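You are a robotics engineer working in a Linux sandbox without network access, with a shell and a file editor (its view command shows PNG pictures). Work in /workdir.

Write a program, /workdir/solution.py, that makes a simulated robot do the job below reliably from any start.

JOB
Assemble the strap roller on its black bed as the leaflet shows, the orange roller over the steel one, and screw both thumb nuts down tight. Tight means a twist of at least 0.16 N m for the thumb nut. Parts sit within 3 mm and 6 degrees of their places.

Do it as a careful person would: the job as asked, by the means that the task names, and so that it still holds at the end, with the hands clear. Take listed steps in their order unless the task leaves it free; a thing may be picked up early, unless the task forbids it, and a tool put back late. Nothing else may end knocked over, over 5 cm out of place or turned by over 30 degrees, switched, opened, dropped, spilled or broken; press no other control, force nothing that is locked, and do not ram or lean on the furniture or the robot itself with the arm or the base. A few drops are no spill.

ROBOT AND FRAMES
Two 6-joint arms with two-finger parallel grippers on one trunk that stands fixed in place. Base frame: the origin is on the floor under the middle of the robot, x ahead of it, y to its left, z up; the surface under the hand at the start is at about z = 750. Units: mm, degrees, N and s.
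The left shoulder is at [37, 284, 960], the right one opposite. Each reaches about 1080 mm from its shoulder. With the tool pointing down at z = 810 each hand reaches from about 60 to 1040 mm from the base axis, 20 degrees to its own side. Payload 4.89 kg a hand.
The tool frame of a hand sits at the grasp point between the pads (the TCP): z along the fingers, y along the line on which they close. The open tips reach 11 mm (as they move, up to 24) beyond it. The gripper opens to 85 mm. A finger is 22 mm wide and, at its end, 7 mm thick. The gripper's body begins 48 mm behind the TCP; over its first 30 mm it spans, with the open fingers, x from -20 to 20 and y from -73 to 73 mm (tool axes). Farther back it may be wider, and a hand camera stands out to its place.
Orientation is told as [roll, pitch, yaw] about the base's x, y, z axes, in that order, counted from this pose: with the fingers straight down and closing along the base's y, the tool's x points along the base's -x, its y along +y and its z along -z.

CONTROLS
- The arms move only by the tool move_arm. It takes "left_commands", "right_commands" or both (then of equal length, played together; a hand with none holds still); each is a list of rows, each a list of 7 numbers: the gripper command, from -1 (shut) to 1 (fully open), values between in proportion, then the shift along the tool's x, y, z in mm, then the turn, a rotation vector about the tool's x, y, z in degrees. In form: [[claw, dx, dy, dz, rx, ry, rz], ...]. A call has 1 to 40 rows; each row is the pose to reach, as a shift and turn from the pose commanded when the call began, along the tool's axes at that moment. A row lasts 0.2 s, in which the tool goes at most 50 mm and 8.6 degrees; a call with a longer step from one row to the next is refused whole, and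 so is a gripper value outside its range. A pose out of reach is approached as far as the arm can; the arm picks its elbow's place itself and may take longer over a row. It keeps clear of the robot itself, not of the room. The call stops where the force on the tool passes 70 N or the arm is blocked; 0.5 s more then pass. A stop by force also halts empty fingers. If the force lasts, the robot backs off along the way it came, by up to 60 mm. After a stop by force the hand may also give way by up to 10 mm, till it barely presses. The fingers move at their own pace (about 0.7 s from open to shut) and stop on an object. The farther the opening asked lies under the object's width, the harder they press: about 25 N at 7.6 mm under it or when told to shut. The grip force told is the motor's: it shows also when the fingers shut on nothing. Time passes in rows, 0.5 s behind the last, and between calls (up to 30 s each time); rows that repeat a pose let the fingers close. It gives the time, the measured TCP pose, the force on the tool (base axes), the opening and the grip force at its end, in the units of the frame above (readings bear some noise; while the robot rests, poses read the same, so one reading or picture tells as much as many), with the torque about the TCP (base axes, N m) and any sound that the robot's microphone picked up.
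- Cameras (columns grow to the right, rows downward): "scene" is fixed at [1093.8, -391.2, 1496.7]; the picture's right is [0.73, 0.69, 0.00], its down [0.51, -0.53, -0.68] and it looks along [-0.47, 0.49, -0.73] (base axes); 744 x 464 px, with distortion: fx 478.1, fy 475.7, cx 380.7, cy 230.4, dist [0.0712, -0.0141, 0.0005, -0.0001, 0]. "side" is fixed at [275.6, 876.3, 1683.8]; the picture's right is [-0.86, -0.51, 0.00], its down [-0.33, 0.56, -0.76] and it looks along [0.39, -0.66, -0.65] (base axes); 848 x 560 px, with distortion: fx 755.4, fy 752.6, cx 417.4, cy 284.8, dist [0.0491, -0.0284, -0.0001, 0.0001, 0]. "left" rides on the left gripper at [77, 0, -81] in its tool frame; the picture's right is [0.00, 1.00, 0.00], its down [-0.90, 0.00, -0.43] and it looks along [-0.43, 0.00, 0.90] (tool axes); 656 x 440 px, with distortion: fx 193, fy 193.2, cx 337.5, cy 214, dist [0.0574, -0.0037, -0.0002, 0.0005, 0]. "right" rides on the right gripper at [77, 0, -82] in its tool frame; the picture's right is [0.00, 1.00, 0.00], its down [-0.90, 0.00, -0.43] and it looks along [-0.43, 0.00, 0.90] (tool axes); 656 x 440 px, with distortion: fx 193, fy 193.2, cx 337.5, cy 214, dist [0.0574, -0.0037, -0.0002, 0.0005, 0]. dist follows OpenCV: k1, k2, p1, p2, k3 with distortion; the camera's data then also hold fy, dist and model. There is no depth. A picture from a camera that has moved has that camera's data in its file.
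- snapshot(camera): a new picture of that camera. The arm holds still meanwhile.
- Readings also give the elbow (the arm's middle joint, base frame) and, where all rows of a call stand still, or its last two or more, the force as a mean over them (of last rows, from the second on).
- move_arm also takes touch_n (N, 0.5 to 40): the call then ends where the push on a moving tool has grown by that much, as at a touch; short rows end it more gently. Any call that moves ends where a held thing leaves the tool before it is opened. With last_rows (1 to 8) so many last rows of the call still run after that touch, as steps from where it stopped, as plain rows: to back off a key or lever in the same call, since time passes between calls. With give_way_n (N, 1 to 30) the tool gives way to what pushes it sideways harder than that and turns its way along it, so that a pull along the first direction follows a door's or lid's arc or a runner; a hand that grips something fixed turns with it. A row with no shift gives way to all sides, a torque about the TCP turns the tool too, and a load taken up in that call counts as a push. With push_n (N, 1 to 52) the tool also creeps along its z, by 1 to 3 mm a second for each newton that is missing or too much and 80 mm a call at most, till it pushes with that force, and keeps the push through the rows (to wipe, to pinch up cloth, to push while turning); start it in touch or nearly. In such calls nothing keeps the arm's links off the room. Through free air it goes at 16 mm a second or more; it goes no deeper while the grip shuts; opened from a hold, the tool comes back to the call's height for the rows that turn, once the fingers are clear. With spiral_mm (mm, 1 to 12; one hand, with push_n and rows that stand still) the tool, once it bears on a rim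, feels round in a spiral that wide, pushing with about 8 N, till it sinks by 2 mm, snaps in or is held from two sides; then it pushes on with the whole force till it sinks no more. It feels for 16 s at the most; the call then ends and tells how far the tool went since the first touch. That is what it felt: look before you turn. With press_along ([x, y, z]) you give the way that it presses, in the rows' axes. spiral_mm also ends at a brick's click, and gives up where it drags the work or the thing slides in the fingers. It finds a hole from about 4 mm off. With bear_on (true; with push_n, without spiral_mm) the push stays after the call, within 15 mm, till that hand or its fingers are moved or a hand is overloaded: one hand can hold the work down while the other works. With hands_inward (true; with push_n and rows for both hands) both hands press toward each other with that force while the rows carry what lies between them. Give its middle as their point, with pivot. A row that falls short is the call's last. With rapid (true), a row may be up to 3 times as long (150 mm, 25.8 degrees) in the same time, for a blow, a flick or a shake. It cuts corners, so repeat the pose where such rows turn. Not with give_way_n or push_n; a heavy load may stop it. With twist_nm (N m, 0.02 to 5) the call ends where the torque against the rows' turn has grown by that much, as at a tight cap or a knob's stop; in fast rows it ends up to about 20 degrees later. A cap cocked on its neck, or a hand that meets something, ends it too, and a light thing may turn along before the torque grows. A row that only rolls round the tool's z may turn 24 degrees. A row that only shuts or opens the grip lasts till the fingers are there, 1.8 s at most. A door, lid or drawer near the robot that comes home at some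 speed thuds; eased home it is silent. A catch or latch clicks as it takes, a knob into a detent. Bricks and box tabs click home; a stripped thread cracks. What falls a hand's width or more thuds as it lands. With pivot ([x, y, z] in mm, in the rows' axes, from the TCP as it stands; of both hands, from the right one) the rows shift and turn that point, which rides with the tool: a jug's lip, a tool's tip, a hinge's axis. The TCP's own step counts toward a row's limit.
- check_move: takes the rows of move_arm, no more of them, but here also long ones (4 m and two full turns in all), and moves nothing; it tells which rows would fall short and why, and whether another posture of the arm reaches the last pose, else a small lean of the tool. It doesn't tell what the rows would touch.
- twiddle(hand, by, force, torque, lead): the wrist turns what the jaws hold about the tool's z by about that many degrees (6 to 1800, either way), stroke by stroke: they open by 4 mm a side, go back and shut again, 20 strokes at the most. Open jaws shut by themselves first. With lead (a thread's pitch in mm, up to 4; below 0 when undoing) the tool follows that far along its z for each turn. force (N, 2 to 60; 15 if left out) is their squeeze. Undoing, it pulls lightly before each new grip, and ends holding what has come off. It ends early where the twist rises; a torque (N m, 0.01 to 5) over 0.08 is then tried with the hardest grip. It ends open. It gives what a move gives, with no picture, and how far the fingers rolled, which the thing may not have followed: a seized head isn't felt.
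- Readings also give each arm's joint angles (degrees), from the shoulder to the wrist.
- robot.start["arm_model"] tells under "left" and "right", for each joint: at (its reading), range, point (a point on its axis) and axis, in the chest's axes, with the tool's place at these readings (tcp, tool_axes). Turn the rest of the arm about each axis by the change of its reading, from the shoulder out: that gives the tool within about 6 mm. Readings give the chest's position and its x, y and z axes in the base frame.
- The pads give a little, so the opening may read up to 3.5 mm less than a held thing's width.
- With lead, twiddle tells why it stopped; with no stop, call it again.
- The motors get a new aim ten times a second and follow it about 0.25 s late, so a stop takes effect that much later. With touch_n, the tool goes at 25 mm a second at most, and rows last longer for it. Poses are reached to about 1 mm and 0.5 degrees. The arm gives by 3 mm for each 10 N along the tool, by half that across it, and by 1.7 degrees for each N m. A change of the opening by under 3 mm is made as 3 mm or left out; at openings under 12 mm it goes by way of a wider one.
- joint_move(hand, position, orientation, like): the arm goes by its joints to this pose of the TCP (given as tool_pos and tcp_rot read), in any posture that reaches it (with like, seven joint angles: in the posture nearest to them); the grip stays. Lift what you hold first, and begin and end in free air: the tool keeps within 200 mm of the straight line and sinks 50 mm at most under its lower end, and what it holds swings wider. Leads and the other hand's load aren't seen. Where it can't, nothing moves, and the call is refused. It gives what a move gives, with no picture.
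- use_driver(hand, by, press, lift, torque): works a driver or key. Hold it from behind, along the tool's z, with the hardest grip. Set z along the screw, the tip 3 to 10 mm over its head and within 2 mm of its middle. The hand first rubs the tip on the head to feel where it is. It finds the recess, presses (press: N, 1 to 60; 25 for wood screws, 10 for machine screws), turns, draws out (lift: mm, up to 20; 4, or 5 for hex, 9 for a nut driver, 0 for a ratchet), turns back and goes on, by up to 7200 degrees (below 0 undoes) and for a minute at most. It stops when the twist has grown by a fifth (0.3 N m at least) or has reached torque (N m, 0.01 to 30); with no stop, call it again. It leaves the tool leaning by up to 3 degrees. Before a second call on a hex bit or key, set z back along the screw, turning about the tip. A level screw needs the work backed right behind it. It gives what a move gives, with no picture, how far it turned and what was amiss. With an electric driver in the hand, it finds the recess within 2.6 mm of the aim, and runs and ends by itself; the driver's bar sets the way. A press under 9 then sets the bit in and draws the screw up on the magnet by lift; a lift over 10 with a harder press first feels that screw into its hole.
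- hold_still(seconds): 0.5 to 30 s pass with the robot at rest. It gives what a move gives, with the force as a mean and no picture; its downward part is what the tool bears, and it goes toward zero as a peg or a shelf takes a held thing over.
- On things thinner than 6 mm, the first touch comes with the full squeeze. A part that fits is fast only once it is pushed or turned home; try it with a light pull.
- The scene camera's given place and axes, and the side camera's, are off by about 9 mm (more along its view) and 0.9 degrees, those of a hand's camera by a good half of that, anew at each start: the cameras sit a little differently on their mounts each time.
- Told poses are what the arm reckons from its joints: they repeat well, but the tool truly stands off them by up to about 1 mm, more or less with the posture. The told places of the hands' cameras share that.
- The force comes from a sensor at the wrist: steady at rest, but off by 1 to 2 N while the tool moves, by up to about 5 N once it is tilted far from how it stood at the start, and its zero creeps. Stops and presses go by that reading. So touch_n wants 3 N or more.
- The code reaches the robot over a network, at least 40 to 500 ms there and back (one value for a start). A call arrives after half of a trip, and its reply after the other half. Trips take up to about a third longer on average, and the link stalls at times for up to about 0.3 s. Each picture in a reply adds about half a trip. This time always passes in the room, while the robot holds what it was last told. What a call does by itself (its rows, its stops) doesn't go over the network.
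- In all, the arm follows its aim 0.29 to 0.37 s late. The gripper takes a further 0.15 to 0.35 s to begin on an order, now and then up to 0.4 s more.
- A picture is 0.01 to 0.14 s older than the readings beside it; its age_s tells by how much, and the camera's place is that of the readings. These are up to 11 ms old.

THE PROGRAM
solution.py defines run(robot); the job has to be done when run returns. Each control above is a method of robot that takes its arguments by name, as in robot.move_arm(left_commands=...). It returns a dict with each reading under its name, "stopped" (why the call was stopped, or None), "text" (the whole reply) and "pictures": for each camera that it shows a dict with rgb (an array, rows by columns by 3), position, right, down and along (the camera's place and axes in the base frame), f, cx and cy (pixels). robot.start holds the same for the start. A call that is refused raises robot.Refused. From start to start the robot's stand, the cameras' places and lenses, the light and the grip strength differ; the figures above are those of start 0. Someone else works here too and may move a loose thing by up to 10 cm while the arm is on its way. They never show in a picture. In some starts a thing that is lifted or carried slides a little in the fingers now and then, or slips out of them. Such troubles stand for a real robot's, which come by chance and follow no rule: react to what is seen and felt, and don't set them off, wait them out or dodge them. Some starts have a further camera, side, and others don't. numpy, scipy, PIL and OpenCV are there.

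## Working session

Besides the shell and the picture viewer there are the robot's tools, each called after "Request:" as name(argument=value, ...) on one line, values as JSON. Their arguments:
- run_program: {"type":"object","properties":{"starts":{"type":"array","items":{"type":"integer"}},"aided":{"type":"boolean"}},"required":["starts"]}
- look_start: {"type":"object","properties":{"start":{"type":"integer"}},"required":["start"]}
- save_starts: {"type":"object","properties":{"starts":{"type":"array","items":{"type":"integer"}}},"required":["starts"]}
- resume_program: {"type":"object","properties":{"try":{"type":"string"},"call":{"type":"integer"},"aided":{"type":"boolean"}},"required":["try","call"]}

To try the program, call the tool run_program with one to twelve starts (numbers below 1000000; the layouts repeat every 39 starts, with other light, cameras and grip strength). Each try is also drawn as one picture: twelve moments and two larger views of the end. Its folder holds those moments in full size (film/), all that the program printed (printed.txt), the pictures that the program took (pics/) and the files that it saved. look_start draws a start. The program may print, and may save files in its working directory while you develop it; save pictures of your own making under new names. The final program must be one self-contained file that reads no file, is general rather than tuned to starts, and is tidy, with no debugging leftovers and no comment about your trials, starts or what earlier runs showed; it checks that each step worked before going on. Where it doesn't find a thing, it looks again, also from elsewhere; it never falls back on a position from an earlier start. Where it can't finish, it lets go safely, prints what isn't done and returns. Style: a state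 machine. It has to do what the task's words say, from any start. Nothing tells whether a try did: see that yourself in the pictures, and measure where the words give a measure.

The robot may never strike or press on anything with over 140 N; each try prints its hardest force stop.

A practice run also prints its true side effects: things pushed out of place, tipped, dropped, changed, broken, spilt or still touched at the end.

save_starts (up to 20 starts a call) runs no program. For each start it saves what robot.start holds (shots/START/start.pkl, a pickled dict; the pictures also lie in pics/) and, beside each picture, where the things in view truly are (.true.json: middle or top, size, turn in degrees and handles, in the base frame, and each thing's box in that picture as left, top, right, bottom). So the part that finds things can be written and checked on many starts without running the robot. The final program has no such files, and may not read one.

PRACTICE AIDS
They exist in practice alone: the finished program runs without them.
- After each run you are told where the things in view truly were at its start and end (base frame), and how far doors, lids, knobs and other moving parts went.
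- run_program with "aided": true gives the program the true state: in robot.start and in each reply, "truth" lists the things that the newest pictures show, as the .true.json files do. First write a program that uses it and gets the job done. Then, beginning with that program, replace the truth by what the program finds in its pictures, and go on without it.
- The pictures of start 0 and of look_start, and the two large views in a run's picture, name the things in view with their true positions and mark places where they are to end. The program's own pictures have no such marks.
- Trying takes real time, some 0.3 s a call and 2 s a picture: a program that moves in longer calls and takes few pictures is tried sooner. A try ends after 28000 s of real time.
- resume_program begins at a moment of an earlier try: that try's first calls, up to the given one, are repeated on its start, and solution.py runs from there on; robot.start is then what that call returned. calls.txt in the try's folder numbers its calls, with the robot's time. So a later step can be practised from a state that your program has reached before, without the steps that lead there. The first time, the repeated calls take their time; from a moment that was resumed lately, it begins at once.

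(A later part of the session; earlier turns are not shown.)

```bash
        return nudged(self.aim, self.fix)

    def follow(self, way, opening=None, step=None, **options):
        """Moves through the poses in straight lines, easing into and out of each."""
        step = step or (25.0 if self.held else 45.0)
        tools, start = [], self.aimed
        for goal in way:
            at, length, angle = self.between(start, goal)
            count = max(1, int(np.ceil(max(length / step, angle / 7.5))))
            speeds = np.r_[0.33, 0.67, np.ones(count - 2), 0.67, 0.33] if count > 1 and step > 8 else np.ones(count)
            tools += [at(share) for share in np.cumsum(speeds) / speeds.sum()]
            start = goal
        return self.play(tools + [start], opening, **options)

    def set_fingers(self, opening):
        self.play([self.aimed] * 2, opening)

    def look(self):
        view = View(self, self.robot.snapshot(camera=self.name)["pictures"][self.name])
        view.fix = self.fix.copy()
        return view
EOF
cat > dev/lib.py <<'EOF'
import glob,pickle,json,time,sys
for f in sorted(glob.glob('/workdir/src/p[0-9]*.py')): exec(compile(open(f).read(),f,'exec'))
from PIL import Image
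class FakeRobot:
    def __init__(s,start): s.start=start
def overlay(view,scene,crop=None,scale=3):
    im=cv2.resize(np.clip(view.image,0,255).astype(np.uint8),None,fx=scale,fy=scale,interpolation=cv2.INTER_CUBIC)
    for t in scene:
        if t.pose is None or t.holder not in (None,view.hand): continue
        idx,_=view.showing(t,scene)
        if len(idx)==0: continue
        for u in view.project(apply(t.place(view.tool),t.kind.shape.points[idx]))[0]:
            cv2.circle(im,(int(((u[0]+.5)*scale-.5)*16),int(((u[1]+.5)*scale-.5)*16)),14,(255,0,255),-1,cv2.LINE_AA,4)
    if crop: im=im[crop[1]*scale:crop[3]*scale,crop[0]*scale:crop[2]*scale]
    return np.ascontiguousarray(im[::-1,::-1])
def save(ims,name,cols=2):
    ims=list(ims)
    while len(ims)%cols: ims.append(ims[0]*0)
    Image.fromarray(np.vstack([np.hstack(ims[i:i+cols]) for i in range(0,len(ims),cols)])).save('/workdir/v/'+name+'.png')
LAYOUT=[(CHEEK,45,150,37,0),(CHEEK,45,-132,37,-90),(STEEL,57,-235,19,0),(RUBBER,-3,-235,19,0),(PAD,-37,150,14,0),(PAD,-37,-127,14,0),(BRIDGE,-55,-245,14,0),(NUT,57,-330,8.5,15),(NUT,57,-390,8.5,15),(GUIDE,-30,-380,23.5,90)]
BEDS=[(760,155),(860,105),(760,55),(810,155),(810,105),(860,5),(810,55),(760,105)]
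def bed_of(s):
    for f in glob.glob(f'/workdir/shots/{s%39}/pics/*.true.json'):
        for t in json.load(open(f))['things']:
            if t['name']=='rubber roller': return (t['centre'][0]+3,t['centre'][1]+235)
def true_scene(b):
    B=pose([b[0],b[1],774]); return [Thing(BED,B),Thing(BOARD,B)]+[Thing(k,B@pose([x,y,z],about(Z,a))) for k,x,y,z,a in LAYOUT]
NAMES={CHEEK:'cheek',STEEL:'steel',RUBBER:'rubber',PAD:'pad',BRIDGE:'bridge',NUT:'nut',GUIDE:'guide',BED:'bed',BOARD:'board'}
EOF
cat > dev/t1.py <<'EOF'
exec(open('/workdir/dev/lib.py').read())
R=FakeRobot(pickle.load(open('/workdir/shots/18/start.pkl','rb'))); H={n:Hand(R,n) for n in('left','right')}
print(H['left'].reach(H['left'].told),H['right'].reach(H['right'].told), H['left'].reach(pose([600,200,1000],about(Z,50)@DOWN)))
shots=pickle.load(open('/workdir/runs/005_start18/shots.pkl','rb')); P,T,mount,fix=pickle.load(open('/workdir/dev/meas.pkl','rb'))
for n in H: H[n].mount_error=mount[n]
V=[View(H[s[0]],s[2]) for s in shots]; S=true_scene((760,55))
t=time.time()
for v in V: fit([v],S,{})
print(time.time()-t)
for th in S: print(NAMES[th.kind],[round(float(e),2) for e in (evidence(th,[v],S) for v in V) if e is not None] if th.kind is not BOARD else '')
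def boxes(view,body,im,crop,scale=3):
    im=np.ascontiguousarray(im[::-1,::-1]); sg=np.array(list(product((1,-1),repeat=3)))
    for m,a,h in zip(body.middle,body.axes,body.half):
        c=m+(sg*h)@a.T
        for i in range(8):
            for j in range(i):
                if (sg[i]!=sg[j]).sum()==1:
                    p,_,ok=view.project(np.linspace(c[i],c[j],30)); p=((p[ok]+.5-crop[:2])*scale-.5).astype(np.int32)
                    if len(p)>1: cv2.polylines(im,[p],False,(0,255,255),1,cv2.LINE_AA)
    return im[::-1,::-1]
crop=(190,20,490,300)
save([boxes(V[i],Boxes.join([bodies([S[1]]),hand_body(85,False).at(V[i].tool)]),overlay(V[i],S,crop),crop) for i in (24,28,33,45)],'a')
EOF
python3 dev/t1.py
```

```text
(np.float64(314.1781557569851), np.float64(10.201753994278798)) (np.float64(286.4537928494641), np.float64(0.08457807624705112)) (np.float64(270.95712287202366), np.float64(58.890546377566274))
3.4196434020996094
bed [0.58, 0.74, 0.71, 0.63, 0.61, 0.7, 0.64, 0.68, 0.67, 0.68, 0.78, 0.68, 0.65, 0.69, 0.68, 0.76, 0.61, 0.77, 0.62, 0.78, 0.63, 0.79, 0.67, 0.56, 0.52]
board 
cheek [0.76, 0.68, 0.78, 0.72, 0.73, 0.77, 0.74, 0.75, 0.67, 0.64, 0.73, 0.65, 0.72, 0.73, 0.74, 0.73, 0.75, 0.69, 0.73, 0.69, 0.39, 0.74, 0.46, 0.23, 0.69, 0.15]
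cheek [0.73, 0.78, 0.71, 0.73, 0.38, 0.71, 0.68, 0.67, 0.63, 0.73, 0.74, 0.76, 0.8, 0.78, 0.71, 0.8, 0.78, 0.8, 0.78, 0.75, 0.79, 0.78, 0.69, 0.76, 0.72, 0.81, 0.77, 0.74, 0.77, 0.62]
steel [0.73, 0.67, 0.72, 0.73, 0.64, 0.68, 0.64, 0.62, 0.69, 0.66, 0.71, 0.72, 0.59, 0.61, 0.8, 0.7, 0.64, 0.74, 0.65, 0.67, 0.76, 0.71, 0.82, 0.75, 0.68, 0.68, 0.64, 0.68, 0.61, 0.59, 0.67, 0.73, 0.71, 0.7]
rubber [0.1, 0.72, 0.66, 0.75, 0.73, 0.69, 0.59, 0.72, 0.69, 0.76, 0.73, 0.64, 0.77, 0.74, 0.62, 0.73, 0.66, 0.77, 0.72, 0.69, 0.79, 0.74, 0.69, 0.72, 0.66, 0.79, 0.69, 0.48, 0.76, 0.78, 0.67]
pad [0.52, 0.72, 0.54, 0.68, 0.54, 0.59, 0.59, 0.67, 0.62, 0.71, 0.63, 0.68, 0.59, 0.6, 0.68, 0.6, 0.65, 0.72, 0.69]
pad [0.68, 0.64, 0.68, 0.66, 0.56, 0.59, 0.74, 0.54, 0.68, 0.64, 0.74, 0.7, 0.73, 0.72, 0.75, 0.55, 0.75, 0.7, 0.68, 0.61, 0.62]
bridge [0.76, 0.79, 0.73, 0.67, 0.75, 0.8, 0.81, 0.8, 0.81, 0.73, 0.74, 0.8, 0.64, 0.81, 0.77, 0.76, 0.68, 0.8, 0.8, 0.73, 0.79, 0.79, 0.82, 0.76, 0.62]
nut [0.63, 0.54, 0.07, 0.7, 0.11, 0.75, 0.73, 0.72, 0.79, 0.69, 0.75, 0.76, 0.73, 0.69, 0.69, 0.73, 0.69, 0.68, 0.76, 0.73, 0.78, 0.74, 0.77, 0.8, 0.73, 0.71, 0.81, 0.71, 0.74, 0.73, 0.76, 0.71]
nut [0.53, 0.26, 0.68, 0.07, 0.66, 0.64, 0.73, 0.74, 0.67, 0.76, 0.72, 0.7, 0.72, 0.66, 0.47, 0.75, 0.77, 0.77, 0.75, 0.79, 0.8, 0.78, 0.75, 0.69, 0.78, 0.74]
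guide [0.68, 0.73, 0.39, 0.74, 0.71, 0.61, 0.77, 0.7, 0.72, 0.77, 0.74, 0.8, 0.73]
```

View /workdir/v/a.png

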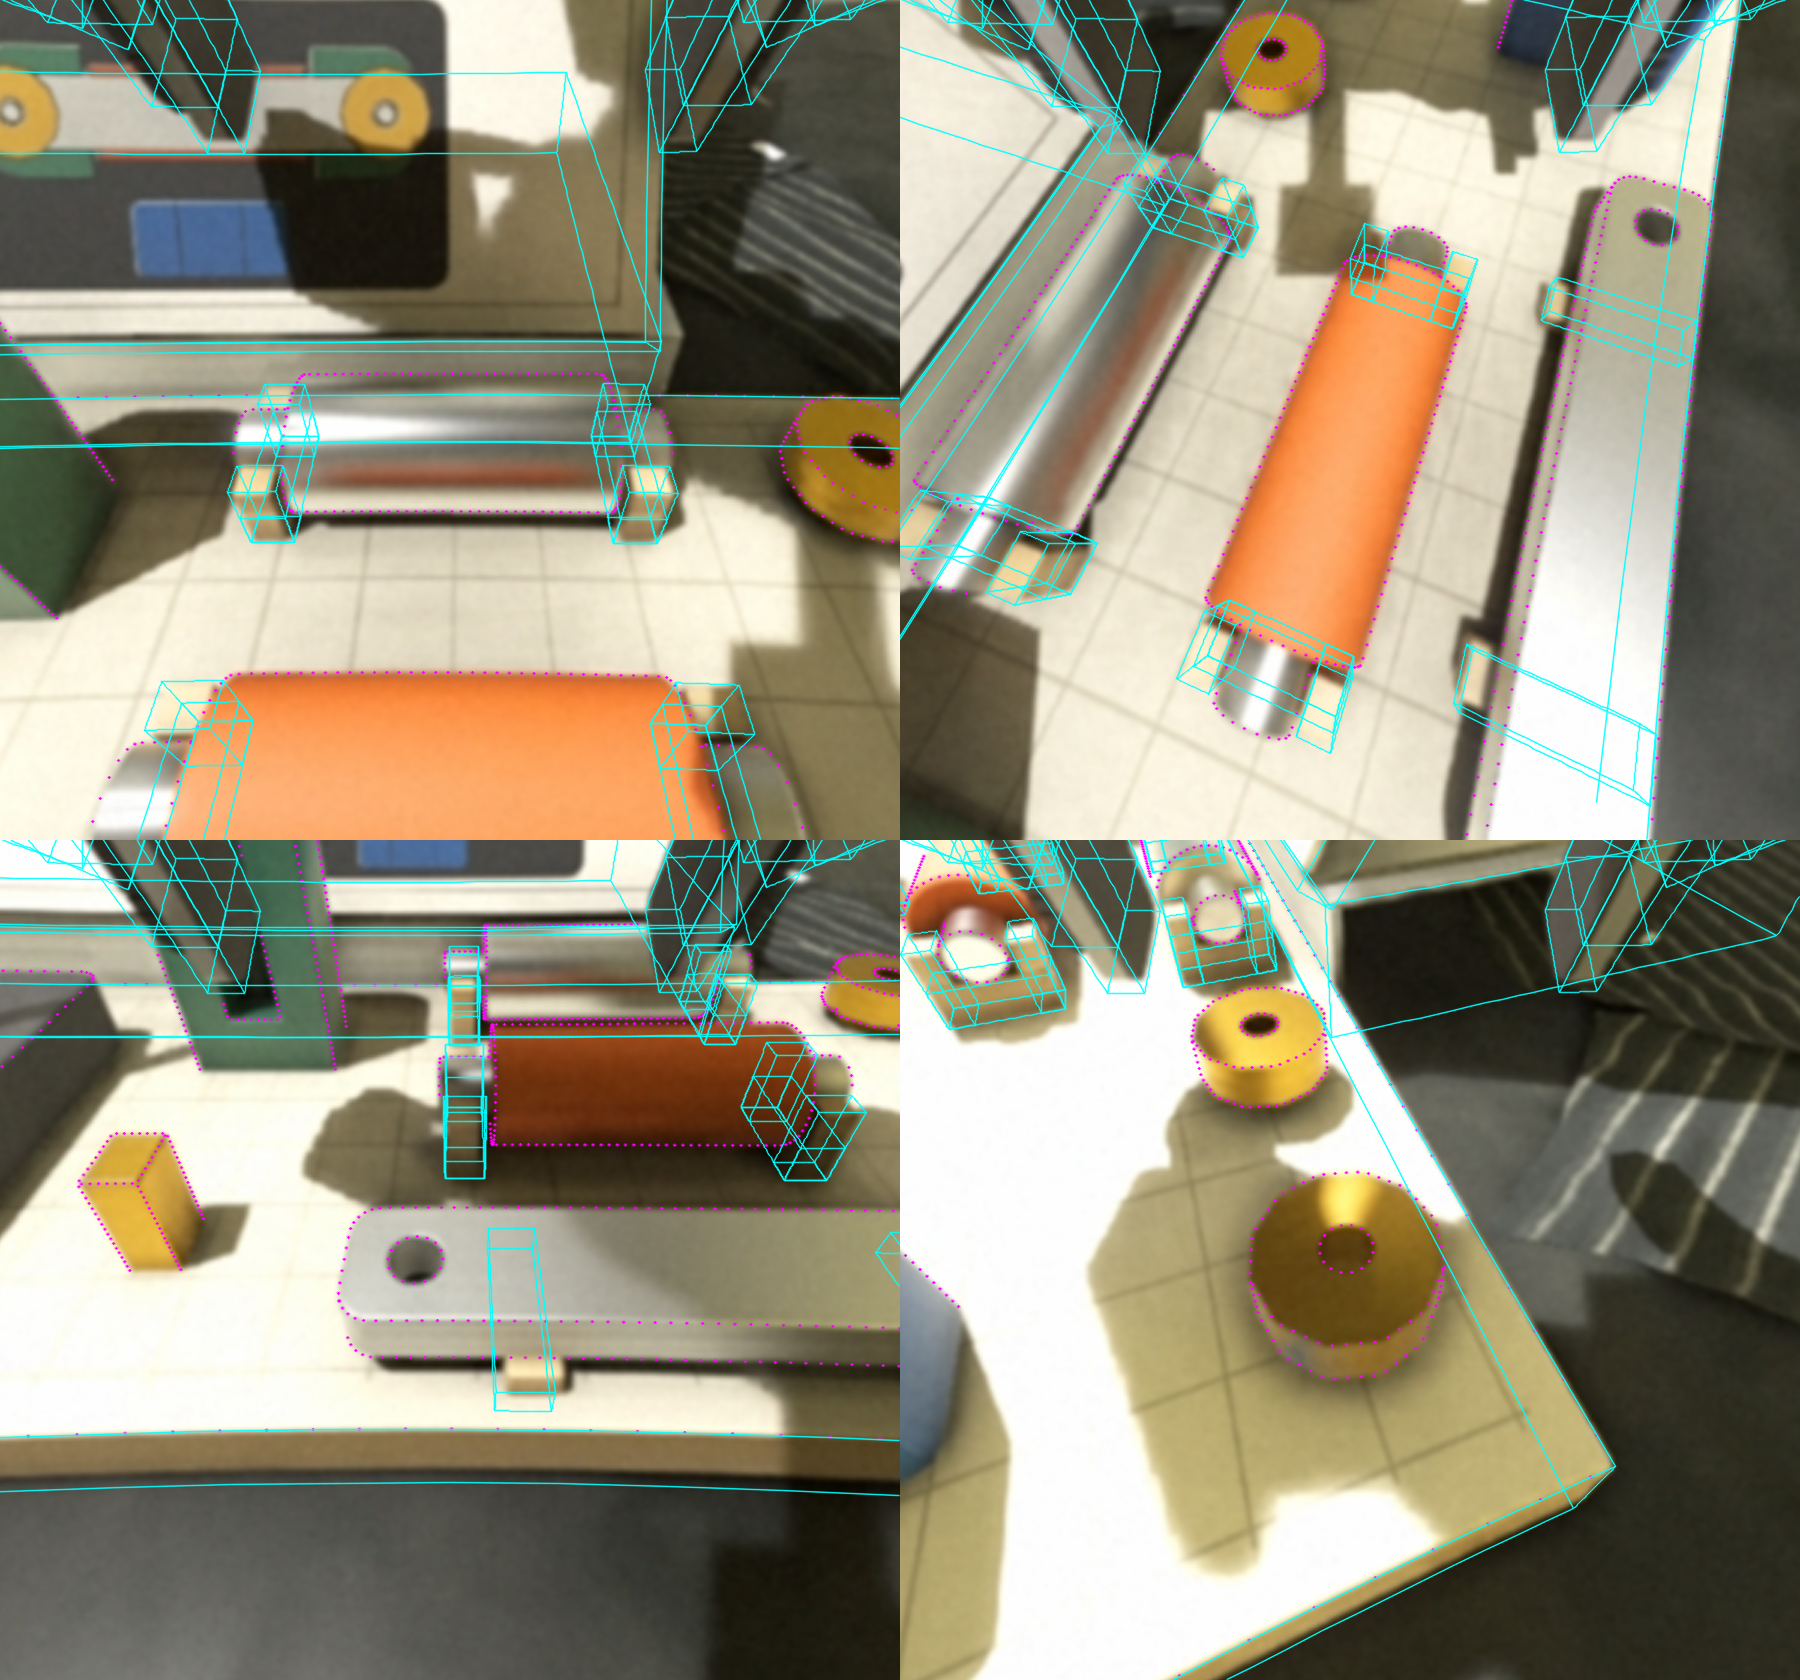

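```bash
cd /workdir; ls; ls src dev runs; wc -l src/*.py; cat src/p1_geo.py
```

```text
dev
pics
runs
shots
solution.py
src
start0
v
dev:
base.py
geo.py
lib.py
meas.pkl
measure.py
mont.py
showshots.py
t1.py

runs:
003_start0
004_start18
005_start18
006_start2

src:
p1_geo.py
p2_models.py
p3_vision.py
p4_hand.py
  190 src/p1_geo.py
  231 src/p2_models.py
  311 src/p3_vision.py
  152 src/p4_hand.py
  884 total
"""Assembles the strap roller in the leaflet's order and tightens its thumb nuts.

The hand cameras are calibrated on the bed, and every part is found by matching the edges of its model to their
pictures. Hand, grip and path are planned for reach and clearance. A state machine picks each part, measures it in
the fingers, lowers it by touch, checks its seat, and searches for it again if it was moved or lost.
Lengths are in mm, angles in degrees unless they are part of a twist, and poses are 4 x 4 matrices.
"""
from dataclasses import dataclass, field
from functools import lru_cache
from itertools import product

import cv2
import numpy as np
from scipy.spatial.transform import Rotation

X, Y, Z = np.eye(3)


# ---------------------------------------------------------------- geometry

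def pose(p=(0, 0, 0), turn=None):
    """A 4 x 4 pose from a place and a rotation matrix."""
    m = np.eye(4)
    m[:3, 3] = p
    if turn is not None:
        m[:3, :3] = turn
    return m


def about(axis, degrees):
    return cv2.Rodrigues(np.asarray(axis, float) * np.radians(degrees))[0]


def inverse(m):
    return pose(-m[:3, :3].T @ m[:3, 3], m[:3, :3].T)


def apply(m, points):
    return np.asarray(points, float) @ m[:3, :3].T + m[:3, 3]


def rotvec(turn):
    return Rotation.from_matrix(turn).as_rotvec()


def nudged(m, twist):
    """The pose shifted and turned about its own origin, along the outer axes."""
    return pose(m[:3, 3] + twist[:3], cv2.Rodrigues(np.array(twist[3:], float))[0] @ m[:3, :3])


def difference(m, start):
    return np.r_[m[:3, 3] - start[:3, 3], rotvec(m[:3, :3] @ start[:3, :3].T)]


def unit(v):
    v = np.asarray(v, float)
    return v / np.maximum(np.linalg.norm(v, axis=-1, keepdims=True), 1e-9)


class Boxes:
    """A body as a union of turned boxes."""

    def __init__(self, items=()):
        items = list(items)
        self.middle = np.array([i[0] for i in items], float).reshape(-1, 3)
        self.axes = np.array([i[1] for i in items], float).reshape(-1, 3, 3)
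        self.half = np.array([i[2] for i in items], float).reshape(-1, 3)

    @staticmethod
    def of(middle, axes, half):
        boxes = Boxes()
        boxes.middle, boxes.axes, boxes.half = middle, axes, half
        return boxes

    @staticmethod
    def join(bodies):
        bodies = [Boxes(), *bodies]
        return Boxes.of(*(np.concatenate([getattr(b, k) for b in bodies]) for k in ("middle", "axes", "half")))

    def at(self, m):
        return Boxes.of(apply(m, self.middle), m[:3, :3] @ self.axes, self.half)

    def hides(self, eye, points, margin):
        """Which points have a box, grown by the margin, between them and the eye."""
        if not len(self.half) or not len(points):
            return np.zeros(len(points), bool)
        start = np.einsum("bi,bij->bj", eye - self.middle, self.axes)[:, None]
        step = (points - eye) @ self.axes
        step[np.abs(step) < 1e-6] = 1e-6
        half = np.maximum(self.half + margin, 0.01)[:, None]
        middle, spread = -start / step, half / np.abs(step)
        enter, leave = (middle - spread).max(2), (middle + spread).min(2)
        return ((enter < leave) & (enter < 1) & (enter > 0)).any(0)

    def gap(self, other, limit=25.0):
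        """A lower bound of the distance between two bodies, up to the limit."""
        apart = other.middle[None] - self.middle[:, None]
        extent = [(np.abs(b.axes) * b.half[:, None]).sum(2) for b in (self, other)]
        i, j = np.nonzero((np.abs(apart) - extent[0][:, None] - extent[1][None]).max(2) < limit)
        if not len(i):
            return limit
        a, b = self.axes[i].transpose(0, 2, 1), other.axes[j].transpose(0, 2, 1)
        crossed = np.cross(a[:, :, None], b[:, None]).reshape(-1, 9, 3)
        lines = np.concatenate([a, b, unit(crossed)], 1)
        gaps = (np.abs(lines @ apart[i, j][:, :, None]) - np.abs(lines @ self.axes[i]) @ self.half[i][:, :, None]
                - np.abs(lines @ other.axes[j]) @ other.half[j][:, :, None])[:, :, 0]
        gaps[:, 6:][np.linalg.norm(crossed, axis=2) < 1e-3] = -1e3
        return min(limit, gaps.max(1).min())


def block(xs, ys, zs):
    spans = np.sort(np.array([xs, ys, zs], float))
    return spans.mean(1), np.eye(3), (spans[:, 1] - spans[:, 0]) / 2


def circle(radius, x=0.0, y=0.0, corners=36):
    angles = (np.arange(corners) + 0.5) * 2 * np.pi / corners
    return np.c_[x + radius * np.cos(angles), y + radius * np.sin(angles)]


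def rounded(xs, ys, radii):
    """A rectangle's outline with rounded corners, anticlockwise from the corner at the highest x and y."""
    outline = []
    for k, radius in enumerate(np.broadcast_to(radii, 4)):
        sx, sy = ((1, 1), (-1, 1), (-1, -1), (1, -1))[k]
        angles = np.radians(90 * k + np.linspace(0, 90, 7 if radius else 1))
        outline.append(np.c_[xs[sx > 0] + radius * (np.cos(angles) - sx), ys[sy > 0] + radius * (np.sin(angles) - sy)])
    return np.vstack(outline)


class Shape:
    """What a thing looks like: sampled edges with the normals of their two faces, and boxes that fill it."""

    def __init__(self, spacing=2.0):
        self.spacing, self.lines, self.blocks = spacing, [], []

    def line(self, a, b, face, other_face, smooth=False):
        a, b = np.array(a, float), np.array(b, float)
        length = np.linalg.norm(b - a)
        count = max(1, int(round(length / self.spacing + 0.013)))
        for share in (np.arange(count) + 0.5) / count:
            self.lines.append(np.r_[a + share * (b - a), unit(b - a), face, other_face, smooth, length / count])

    def rim(self, outline, z, up, closed=True):
        for a, b in zip(outline, np.roll(outline, -1, 0) if closed else outline[1:]):
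            self.line([*a, z], [*b, z], up * Z, unit([b[1] - a[1], a[0] - b[0], 0]))

    def posts(self, outline, z0, z1, top_outline=None):
        sides = unit(np.c_[(np.roll(outline, -1, 0) - outline)[:, ::-1] * [1, -1], np.zeros(len(outline))])
        tops = outline if top_outline is None else top_outline
        for corner, top, side, before in zip(outline, tops, sides, np.roll(sides, 1, 0)):
            self.line([*corner, z0], [*top, z1], side, before, smooth=side @ before > 0.8)

    def prism(self, outline, z0, z1):
        self.rim(outline, z0, -1)
        self.rim(outline, z1, 1)
        self.posts(outline, z0, z1)

    def fill(self, xs, ys, zs, radius=0.0):
        cut = np.array([radius, -radius]) * 0.6
        self.blocks.append(block(xs, ys + cut, zs))
        if radius:
            self.blocks.append(block(xs + cut, ys, zs))

    def fill_round(self, radius, zs, x=0.0, y=0.0, boxes=6):
        half = [radius, radius * np.tan(np.pi / 2 / boxes), (zs[1] - zs[0]) / 2]
        for k in range(boxes):
            self.blocks.append((np.array([x, y, np.mean(zs)]), about(Z, 180 * k / boxes), half))

    def done(self, frame=np.eye(4)):
        lines, turn = np.array(self.lines).reshape(-1, 14), frame[:3, :3].T
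        self.points = apply(frame, lines[:, :3])
        self.along, self.face, self.other_face = lines[:, 3:6] @ turn, lines[:, 6:9] @ turn, lines[:, 9:12] @ turn
        self.smooth, self.length = lines[:, 12] > 0, lines[:, 13]
        self.body = Boxes(self.blocks).at(frame)
        return self

    def seen_from(self, eye):
        """The edge samples that show from a place in the shape's frame."""
        rays = eye - self.points
        one, other = (rays * self.face).sum(1) > 0, (rays * self.other_face).sum(1) > 0
        index = np.nonzero(np.where(self.smooth, one ^ other, one | other))[0]
        return index[~self.body.hides(eye, self.points[index], -0.7)]

    @lru_cache(maxsize=None)
    def outline_from(self, direction):
        """A few dozen samples, spread evenly over the edges that show from afar in a direction."""
        index = self.seen_from(260 * unit(direction))
        lengths = np.cumsum(self.length[index] * np.linalg.norm(np.cross(self.along[index], unit(direction)), axis=1))
        return index[np.searchsorted(lengths, (np.arange(48) + 0.5) / 48 * lengths[-1])]
```

```bash
cd /workdir; cat src/p2_models.py
```

```text
# ---------------------------------------------------------------- the kit

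TABLE_Z = 750.0
BOARD_THICK, BED_TOP, STUD_TOP = 24.0, 24.0, 144.0
BOARD_X, BOARD_Y = (-75.0, 84.5), (-425.0, 195.0)
BED_X, BED_Y = (-47.5, 47.5), (-81.5, 81.5)
STUD_X, STUD_Y = 12.0, 61.0


def bed_shape():
    """The origin lies on the board, under the middle of the bed."""
    shape = Shape(4.0)
    outline = rounded(BED_X, BED_Y, 7)
    shape.rim(outline, BED_TOP, 1)
    shape.fill(BED_X, BED_Y, (0, BED_TOP))
    shape.spacing = 3.0
    for side in (1, -1):
        stud, tip = circle(4, STUD_X, side * STUD_Y), circle(3, STUD_X, side * STUD_Y, 12)
        shape.posts(stud, BED_TOP + 4, STUD_TOP - 2.5)
        shape.rim(tip, STUD_TOP - 0.2, 1)
        shape.fill_round(4, (BED_TOP, STUD_TOP), STUD_X, side * STUD_Y, 2)
        for x, y in ((STUD_X, 45 * side), (-30, 15 * side)):
            shape.fill((x - 3, x + 3), (y - 3, y + 3), (BED_TOP, BED_TOP + 12))
    return shape.done()


def board_shape():
    """The project board in the bed's frame, with the table, the parts' cradles and the leaflet on its stand."""
    shape = Shape(8.0)
    shape.rim(rounded(BOARD_X, BOARD_Y, 0), 0, 1)
    shape.fill(BOARD_X, BOARD_Y, (-BOARD_THICK, 0))
    shape.fill((-900, 900), (-1200, 1200), (-100, -BOARD_THICK))
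    for side in (1, -1):
        for x in (-3, 57):
            ys = -235 + side * np.array([37.0, 47.0])
            shape.fill((x - 14, x + 14), ys, (0, 11))
            shape.fill((x - 14, x - 8), ys, (0, 22))
            shape.fill((x + 8, x + 14), ys, (0, 22))
        shape.fill((-72, -38), -245 + side * np.array([37.0, 47.0]), (0, 7))
    shape.fill((85, 270), (-290, 140), (-BOARD_THICK, 22))
    lean = about(Y, 36.1)
    shape.blocks.append((np.array([177, -75, 158]) + 4 * lean[:, 0], lean, [6, 212, 165]))
    return shape.done()


def cheek_shape():
    shape = Shape()
    outline = rounded((-20.9, 20.9), (-16.9, 16.9), (12, 12, 0, 0))
    slot = [[-7.6, -16.9], [-7.6, -4.5], [7.6, -4.5], [7.6, -16.9]]
    shape.rim(outline, -36.9, -1)
    shape.posts(outline, -36.9, 36.8)
    shape.rim(np.vstack([outline[:-1], slot, outline[-1:]]), 36.8, 1)
    shape.rim(circle(4.6, 0, 7, 16)[::-1], 36.8, 1)
    shape.rim(circle(4.6, 0, 7, 16)[::-1], -36.9, -1)
    shape.line([-7.6, -16.9, -18], [7.6, -16.9, -18], -Y, Z)
    for side in (1, -1):
        shape.line([7.6 * side, -16.9, -18], [7.6 * side, -16.9, 36.8], -Y, -side * X)
        shape.fill((7.6 * side, 21 * side), (-17, 8), (-37, 37))
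    shape.fill((-13, 13), (-4.5, 17), (-37, 37))
    shape.fill((-17.5, 17.5), (-4.5, 13.5), (-37, 37))
    shape.fill((-21, 21), (-17, 0), (-37, -18))
    return shape.done()


def roller_shape():
    shape = Shape()
    shape.prism(circle(15, corners=48), -35, 35)
    shape.fill_round(15, (-35, 35))
    shape.fill_round(7, (-48.5, 48.5), boxes=3)
    for side in (1, -1):
        shape.posts(circle(7), 35 * side, 48 * side)
        shape.rim(circle(7, corners=20), 48 * side, side)
    return shape.done(pose(turn=about(X, 90)))


def pad_shape():
    shape = Shape(1.5)
    shape.prism(rounded((-6.8, 6.8), (-5.3, 5.3), 0), -13.85, 13.85)
    shape.fill((-7, 7), (-5.5, 5.5), (-14, 14))
    return shape.done()


def bridge_shape():
    shape = Shape(2.5)
    shape.prism(rounded((-11.8, 11.8), (-73.8, 73.8), 5.8), -5.9, 5.9)
    shape.fill((-12, 12), (-74, 74), (-6, 6), 5)
    for side, up in product((1, -1), repeat=2):
        shape.rim(circle(5, 0, STUD_Y * side, 16)[::-1], 5.9 * up, up)
    return shape.done()


def nut_shape():
    shape = Shape()
    shape.prism(circle(15, corners=12), -3, 8.4)
    shape.rim(circle(9, corners=24), -8.4, -1)
    shape.posts(circle(9, corners=24), -8.4, -3)
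    shape.rim(circle(4.2, corners=16)[::-1], 8.4, 1)
    shape.rim(circle(4.2, corners=16)[::-1], -8.4, -1)
    shape.fill_round(14.5, (-3, 8.5))
    shape.fill_round(9, (-8.5, -3), boxes=4)
    return shape.done()


def guide_shape():
    shape = Shape()
    outline = rounded((-12.8, 12.8), (-25.8, 25.8), 2.8)
    shape.rim(outline, -23.4, -1)
    shape.posts(outline, -23.4, 23.3)
    shape.fill((-13, 13), (-26, 26), (-23.5, 16.3), 2.5)
    for side in (1, -1):
        shape.rim(side * rounded((-12.8, 12.8), (11.1, 25.8), (2.8, 2.8, 0, 0)), 23.3, 1)
        shape.rim(circle(3.5, 0, 15 * side, 12)[::-1], -23.4, -1)
        shape.line([12.8 * side, -11.1, 16.3], [12.8 * side, 11.1, 16.3], side * X, Z)
        shape.fill((-13, 13), (11.1 * side, 26 * side), (0, 23.5), 2.5)
        for end in (1, -1):
            shape.line([12.8 * side, 11.1 * end, 16.3], [12.8 * side, 11.1 * end, 23.3], side * X, -end * Y)
    return shape.done()


@dataclass(eq=False)
class Kind:
    """A sort of part, with the origin in its middle and z up as it is mounted."""
    shape: Shape
    colour: str
    rests: list = field(default_factory=list)   # (turn, height of the origin, turn about the vertical that repeats it)
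    alike: list = field(default_factory=list)   # turns that leave it the same
    jaws: list = field(default_factory=list)    # (closing axis, width, points to grip, lengths the tips pass them by)


LEVEL = np.eye(3)
HALF_TURNS = [LEVEL, about(Z, 180), about(X, 180), about(Y, 180)]
ROLLER = dict(shape=roller_shape(), rests=[(LEVEL, 19.0, 180), (LEVEL, 15.0, 180)],
              alike=[about(Y, a) @ h for a in range(0, 360, 6) for h in HALF_TURNS[:2]],
              jaws=[(X, 30.0, [(0, 0, 0), (0, 12, 0), (0, -12, 0)], (10, 6))])
BED = Kind(bed_shape(), "black", [(LEVEL, 0.0, 360)])
BOARD = Kind(board_shape(), "")
STEEL, RUBBER = Kind(colour="grey", **ROLLER), Kind(colour="orange", **ROLLER)
CHEEK = Kind(cheek_shape(), "green",
             [(LEVEL, 37.0, 360), (about(X, 90), 17.0, 360), (about(X, -90), 17.0, 360), (about(Y, 90), 21.0, 360),
              (about(Y, -90), 21.0, 360), (about(X, 180), 37.0, 360)], [LEVEL],
             [(X, 42.0, [(0, -4, 20), (0, -4, 0), (0, -4, -20)], (14, 8)),
              (Y, 34.0, [(0, 0, 20), (0, 0, 0), (0, 0, -20)], (14, 8))])
PAD = Kind(pad_shape(), "brass", [(LEVEL, 14.0, 180), (about(X, 90), 5.5, 180), (about(Y, 90), 7.0, 180)], HALF_TURNS,
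           [(X, 14.0, [(0, 0, 6), (0, 0, 0)], (6, 3)), (Y, 11.0, [(0, 0, 6), (0, 0, 0)], (6, 3))])
BRIDGE = Kind(bridge_shape(), "grey", [(LEVEL, 14.0, 180), (LEVEL, 6.0, 180), (about(Y, 90), 12.0, 180)], HALF_TURNS,
              [(X, 24.0, [(0, 0, 0), (0, 18, 0), (0, -18, 0)], (9, 4)), (Z, 12.0, [(0, 0, 0)], (6,))])
NUT = Kind(nut_shape(), "brass", [(LEVEL, 8.5, 30), (about(X, 180), 8.5, 30), (about(Y, 90), 14.5, 360)],
           [about(Z, a) for a in range(0, 360, 30)], [(X, 29.0, [(0, 0, 2.5)], (8.5, 4))])
GUIDE = Kind(guide_shape(), "blue",
             [(LEVEL, 23.5, 180), (about(Y, 90), 13.0, 360), (about(X, 90), 26.0, 360), (about(X, 180), 23.5, 180)],
             HALF_TURNS[:2], [(Y, 52.0, [(0, 0, 8), (0, 0, -6)], (14, 7)), (X, 26.0, [(0, 0, 4)], (10, 6))])


@dataclass(eq=False)
class Step:
    """One part's place in the leaflet: its seat in the bed's frame, and how far above that it first meets its guides."""
    name: str
    kind: Kind
    seat: np.ndarray
    entry: float


STEPS = [
    Step("left cheek", CHEEK, pose([STUD_X, 54, 61]), 120),
    Step("right cheek", CHEEK, pose([STUD_X, -54, 61], about(Z, 180)), 120),
    Step("steel roller", STEEL, pose([STUD_X, 0, 50]), 63),
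    Step("orange roller", RUBBER, pose([STUD_X, 0, 80]), 33),
    Step("left pressure pad", PAD, pose([STUD_X, 43, 101]), 11),
    Step("right pressure pad", PAD, pose([STUD_X, -43, 101]), 11),
    Step("bridge bar", BRIDGE, pose([STUD_X, 0, 121]), 29),
    Step("left thumb nut", NUT, pose([STUD_X, STUD_Y, 135.5]), 17),
    Step("right thumb nut", NUT, pose([STUD_X, -STUD_Y, 135.5]), 17),
    Step("strap guide", GUIDE, pose([-30, 0, 47.5]), 13),
]


@dataclass(eq=False)
class Thing:
    """Something in the room. Its pose is None while it is not found, and in the tool's frame while it is held."""
    kind: Kind
    pose: np.ndarray = None
    holder: object = None
    step: Step = None

    def place(self, tool=None):
        if self.holder is None:
            return self.pose
        return (self.holder.tool if tool is None else tool) @ self.pose


def bodies(things):
    return Boxes.join([t.kind.shape.body.at(t.pose) for t in things if t.pose is not None and t.holder is None])


# ---------------------------------------------------------------- the robot's shape

FULL_OPENING = 85.0
DOWN = np.diag([-1.0, 1.0, -1.0])
UPPER_ARM, FOREARM, SIDE_OFFSET, WRIST_OFFSET, HAND_LENGTH = 425.0, 392.0, 134.0, 100.0, 242.0


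def tip_length(opening):
    """How far the finger tips reach beyond the TCP."""
    return np.sqrt(57.5 ** 2 - (opening / 2 - 5.5) ** 2) - 33.0


def beam(a, b, across, half_width, half_thickness):
    a, b = np.array(a, float), np.array(b, float)
    along = unit(b - a)
    return ((a + b) / 2, np.column_stack([across, np.cross(along, across), along]),
            [half_width, half_thickness, np.linalg.norm(b - a) / 2])


@lru_cache(maxsize=None)
def hand_body(opening, camera=True):
    """The gripper in its tool frame."""
    tip, half, shut = tip_length(opening), opening / 2, 1 - opening / FULL_OPENING
    blocks = [block((-20, 20), (-45, 45), (-100, -62)), block((-38, 38), (-38, 38), (-290, -95)),
              block((-60, -35), (-24, 24), (-132, -78))]
    for s in (1, -1):
        blocks += [block((-11, 11), (s * half, s * (half + 7.5)), (tip - 38, tip)),
                   block((-11, 11), (s * half, s * (half + 12)), (tip - 38, tip - 14)),
                   block((-13.5, 13.5), (s * (half + 1), s * (half + 16)), (tip - 50, tip - 35)),
                   beam((0, s * (half + 8), tip - 40), (0, s * (half + 28), tip - 52), X, 13.5, 7),
                   beam((0, s * (half + 25), tip - 46), (0, s * (62 - 7 * shut), 24 * shut - 93), X, 14, 7.5),
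                   beam((0, s * 13, -77), (0, s * (half + 7.7), tip - 40), X, 19.5, 6.5)]
    if camera:
        blocks += [(np.array([83.0, 0, -94]), about(Y, -25.5), [17, 17, 17]), block((35, 80), (-8, 8), (-130, -95))]
    return Boxes(blocks)
```

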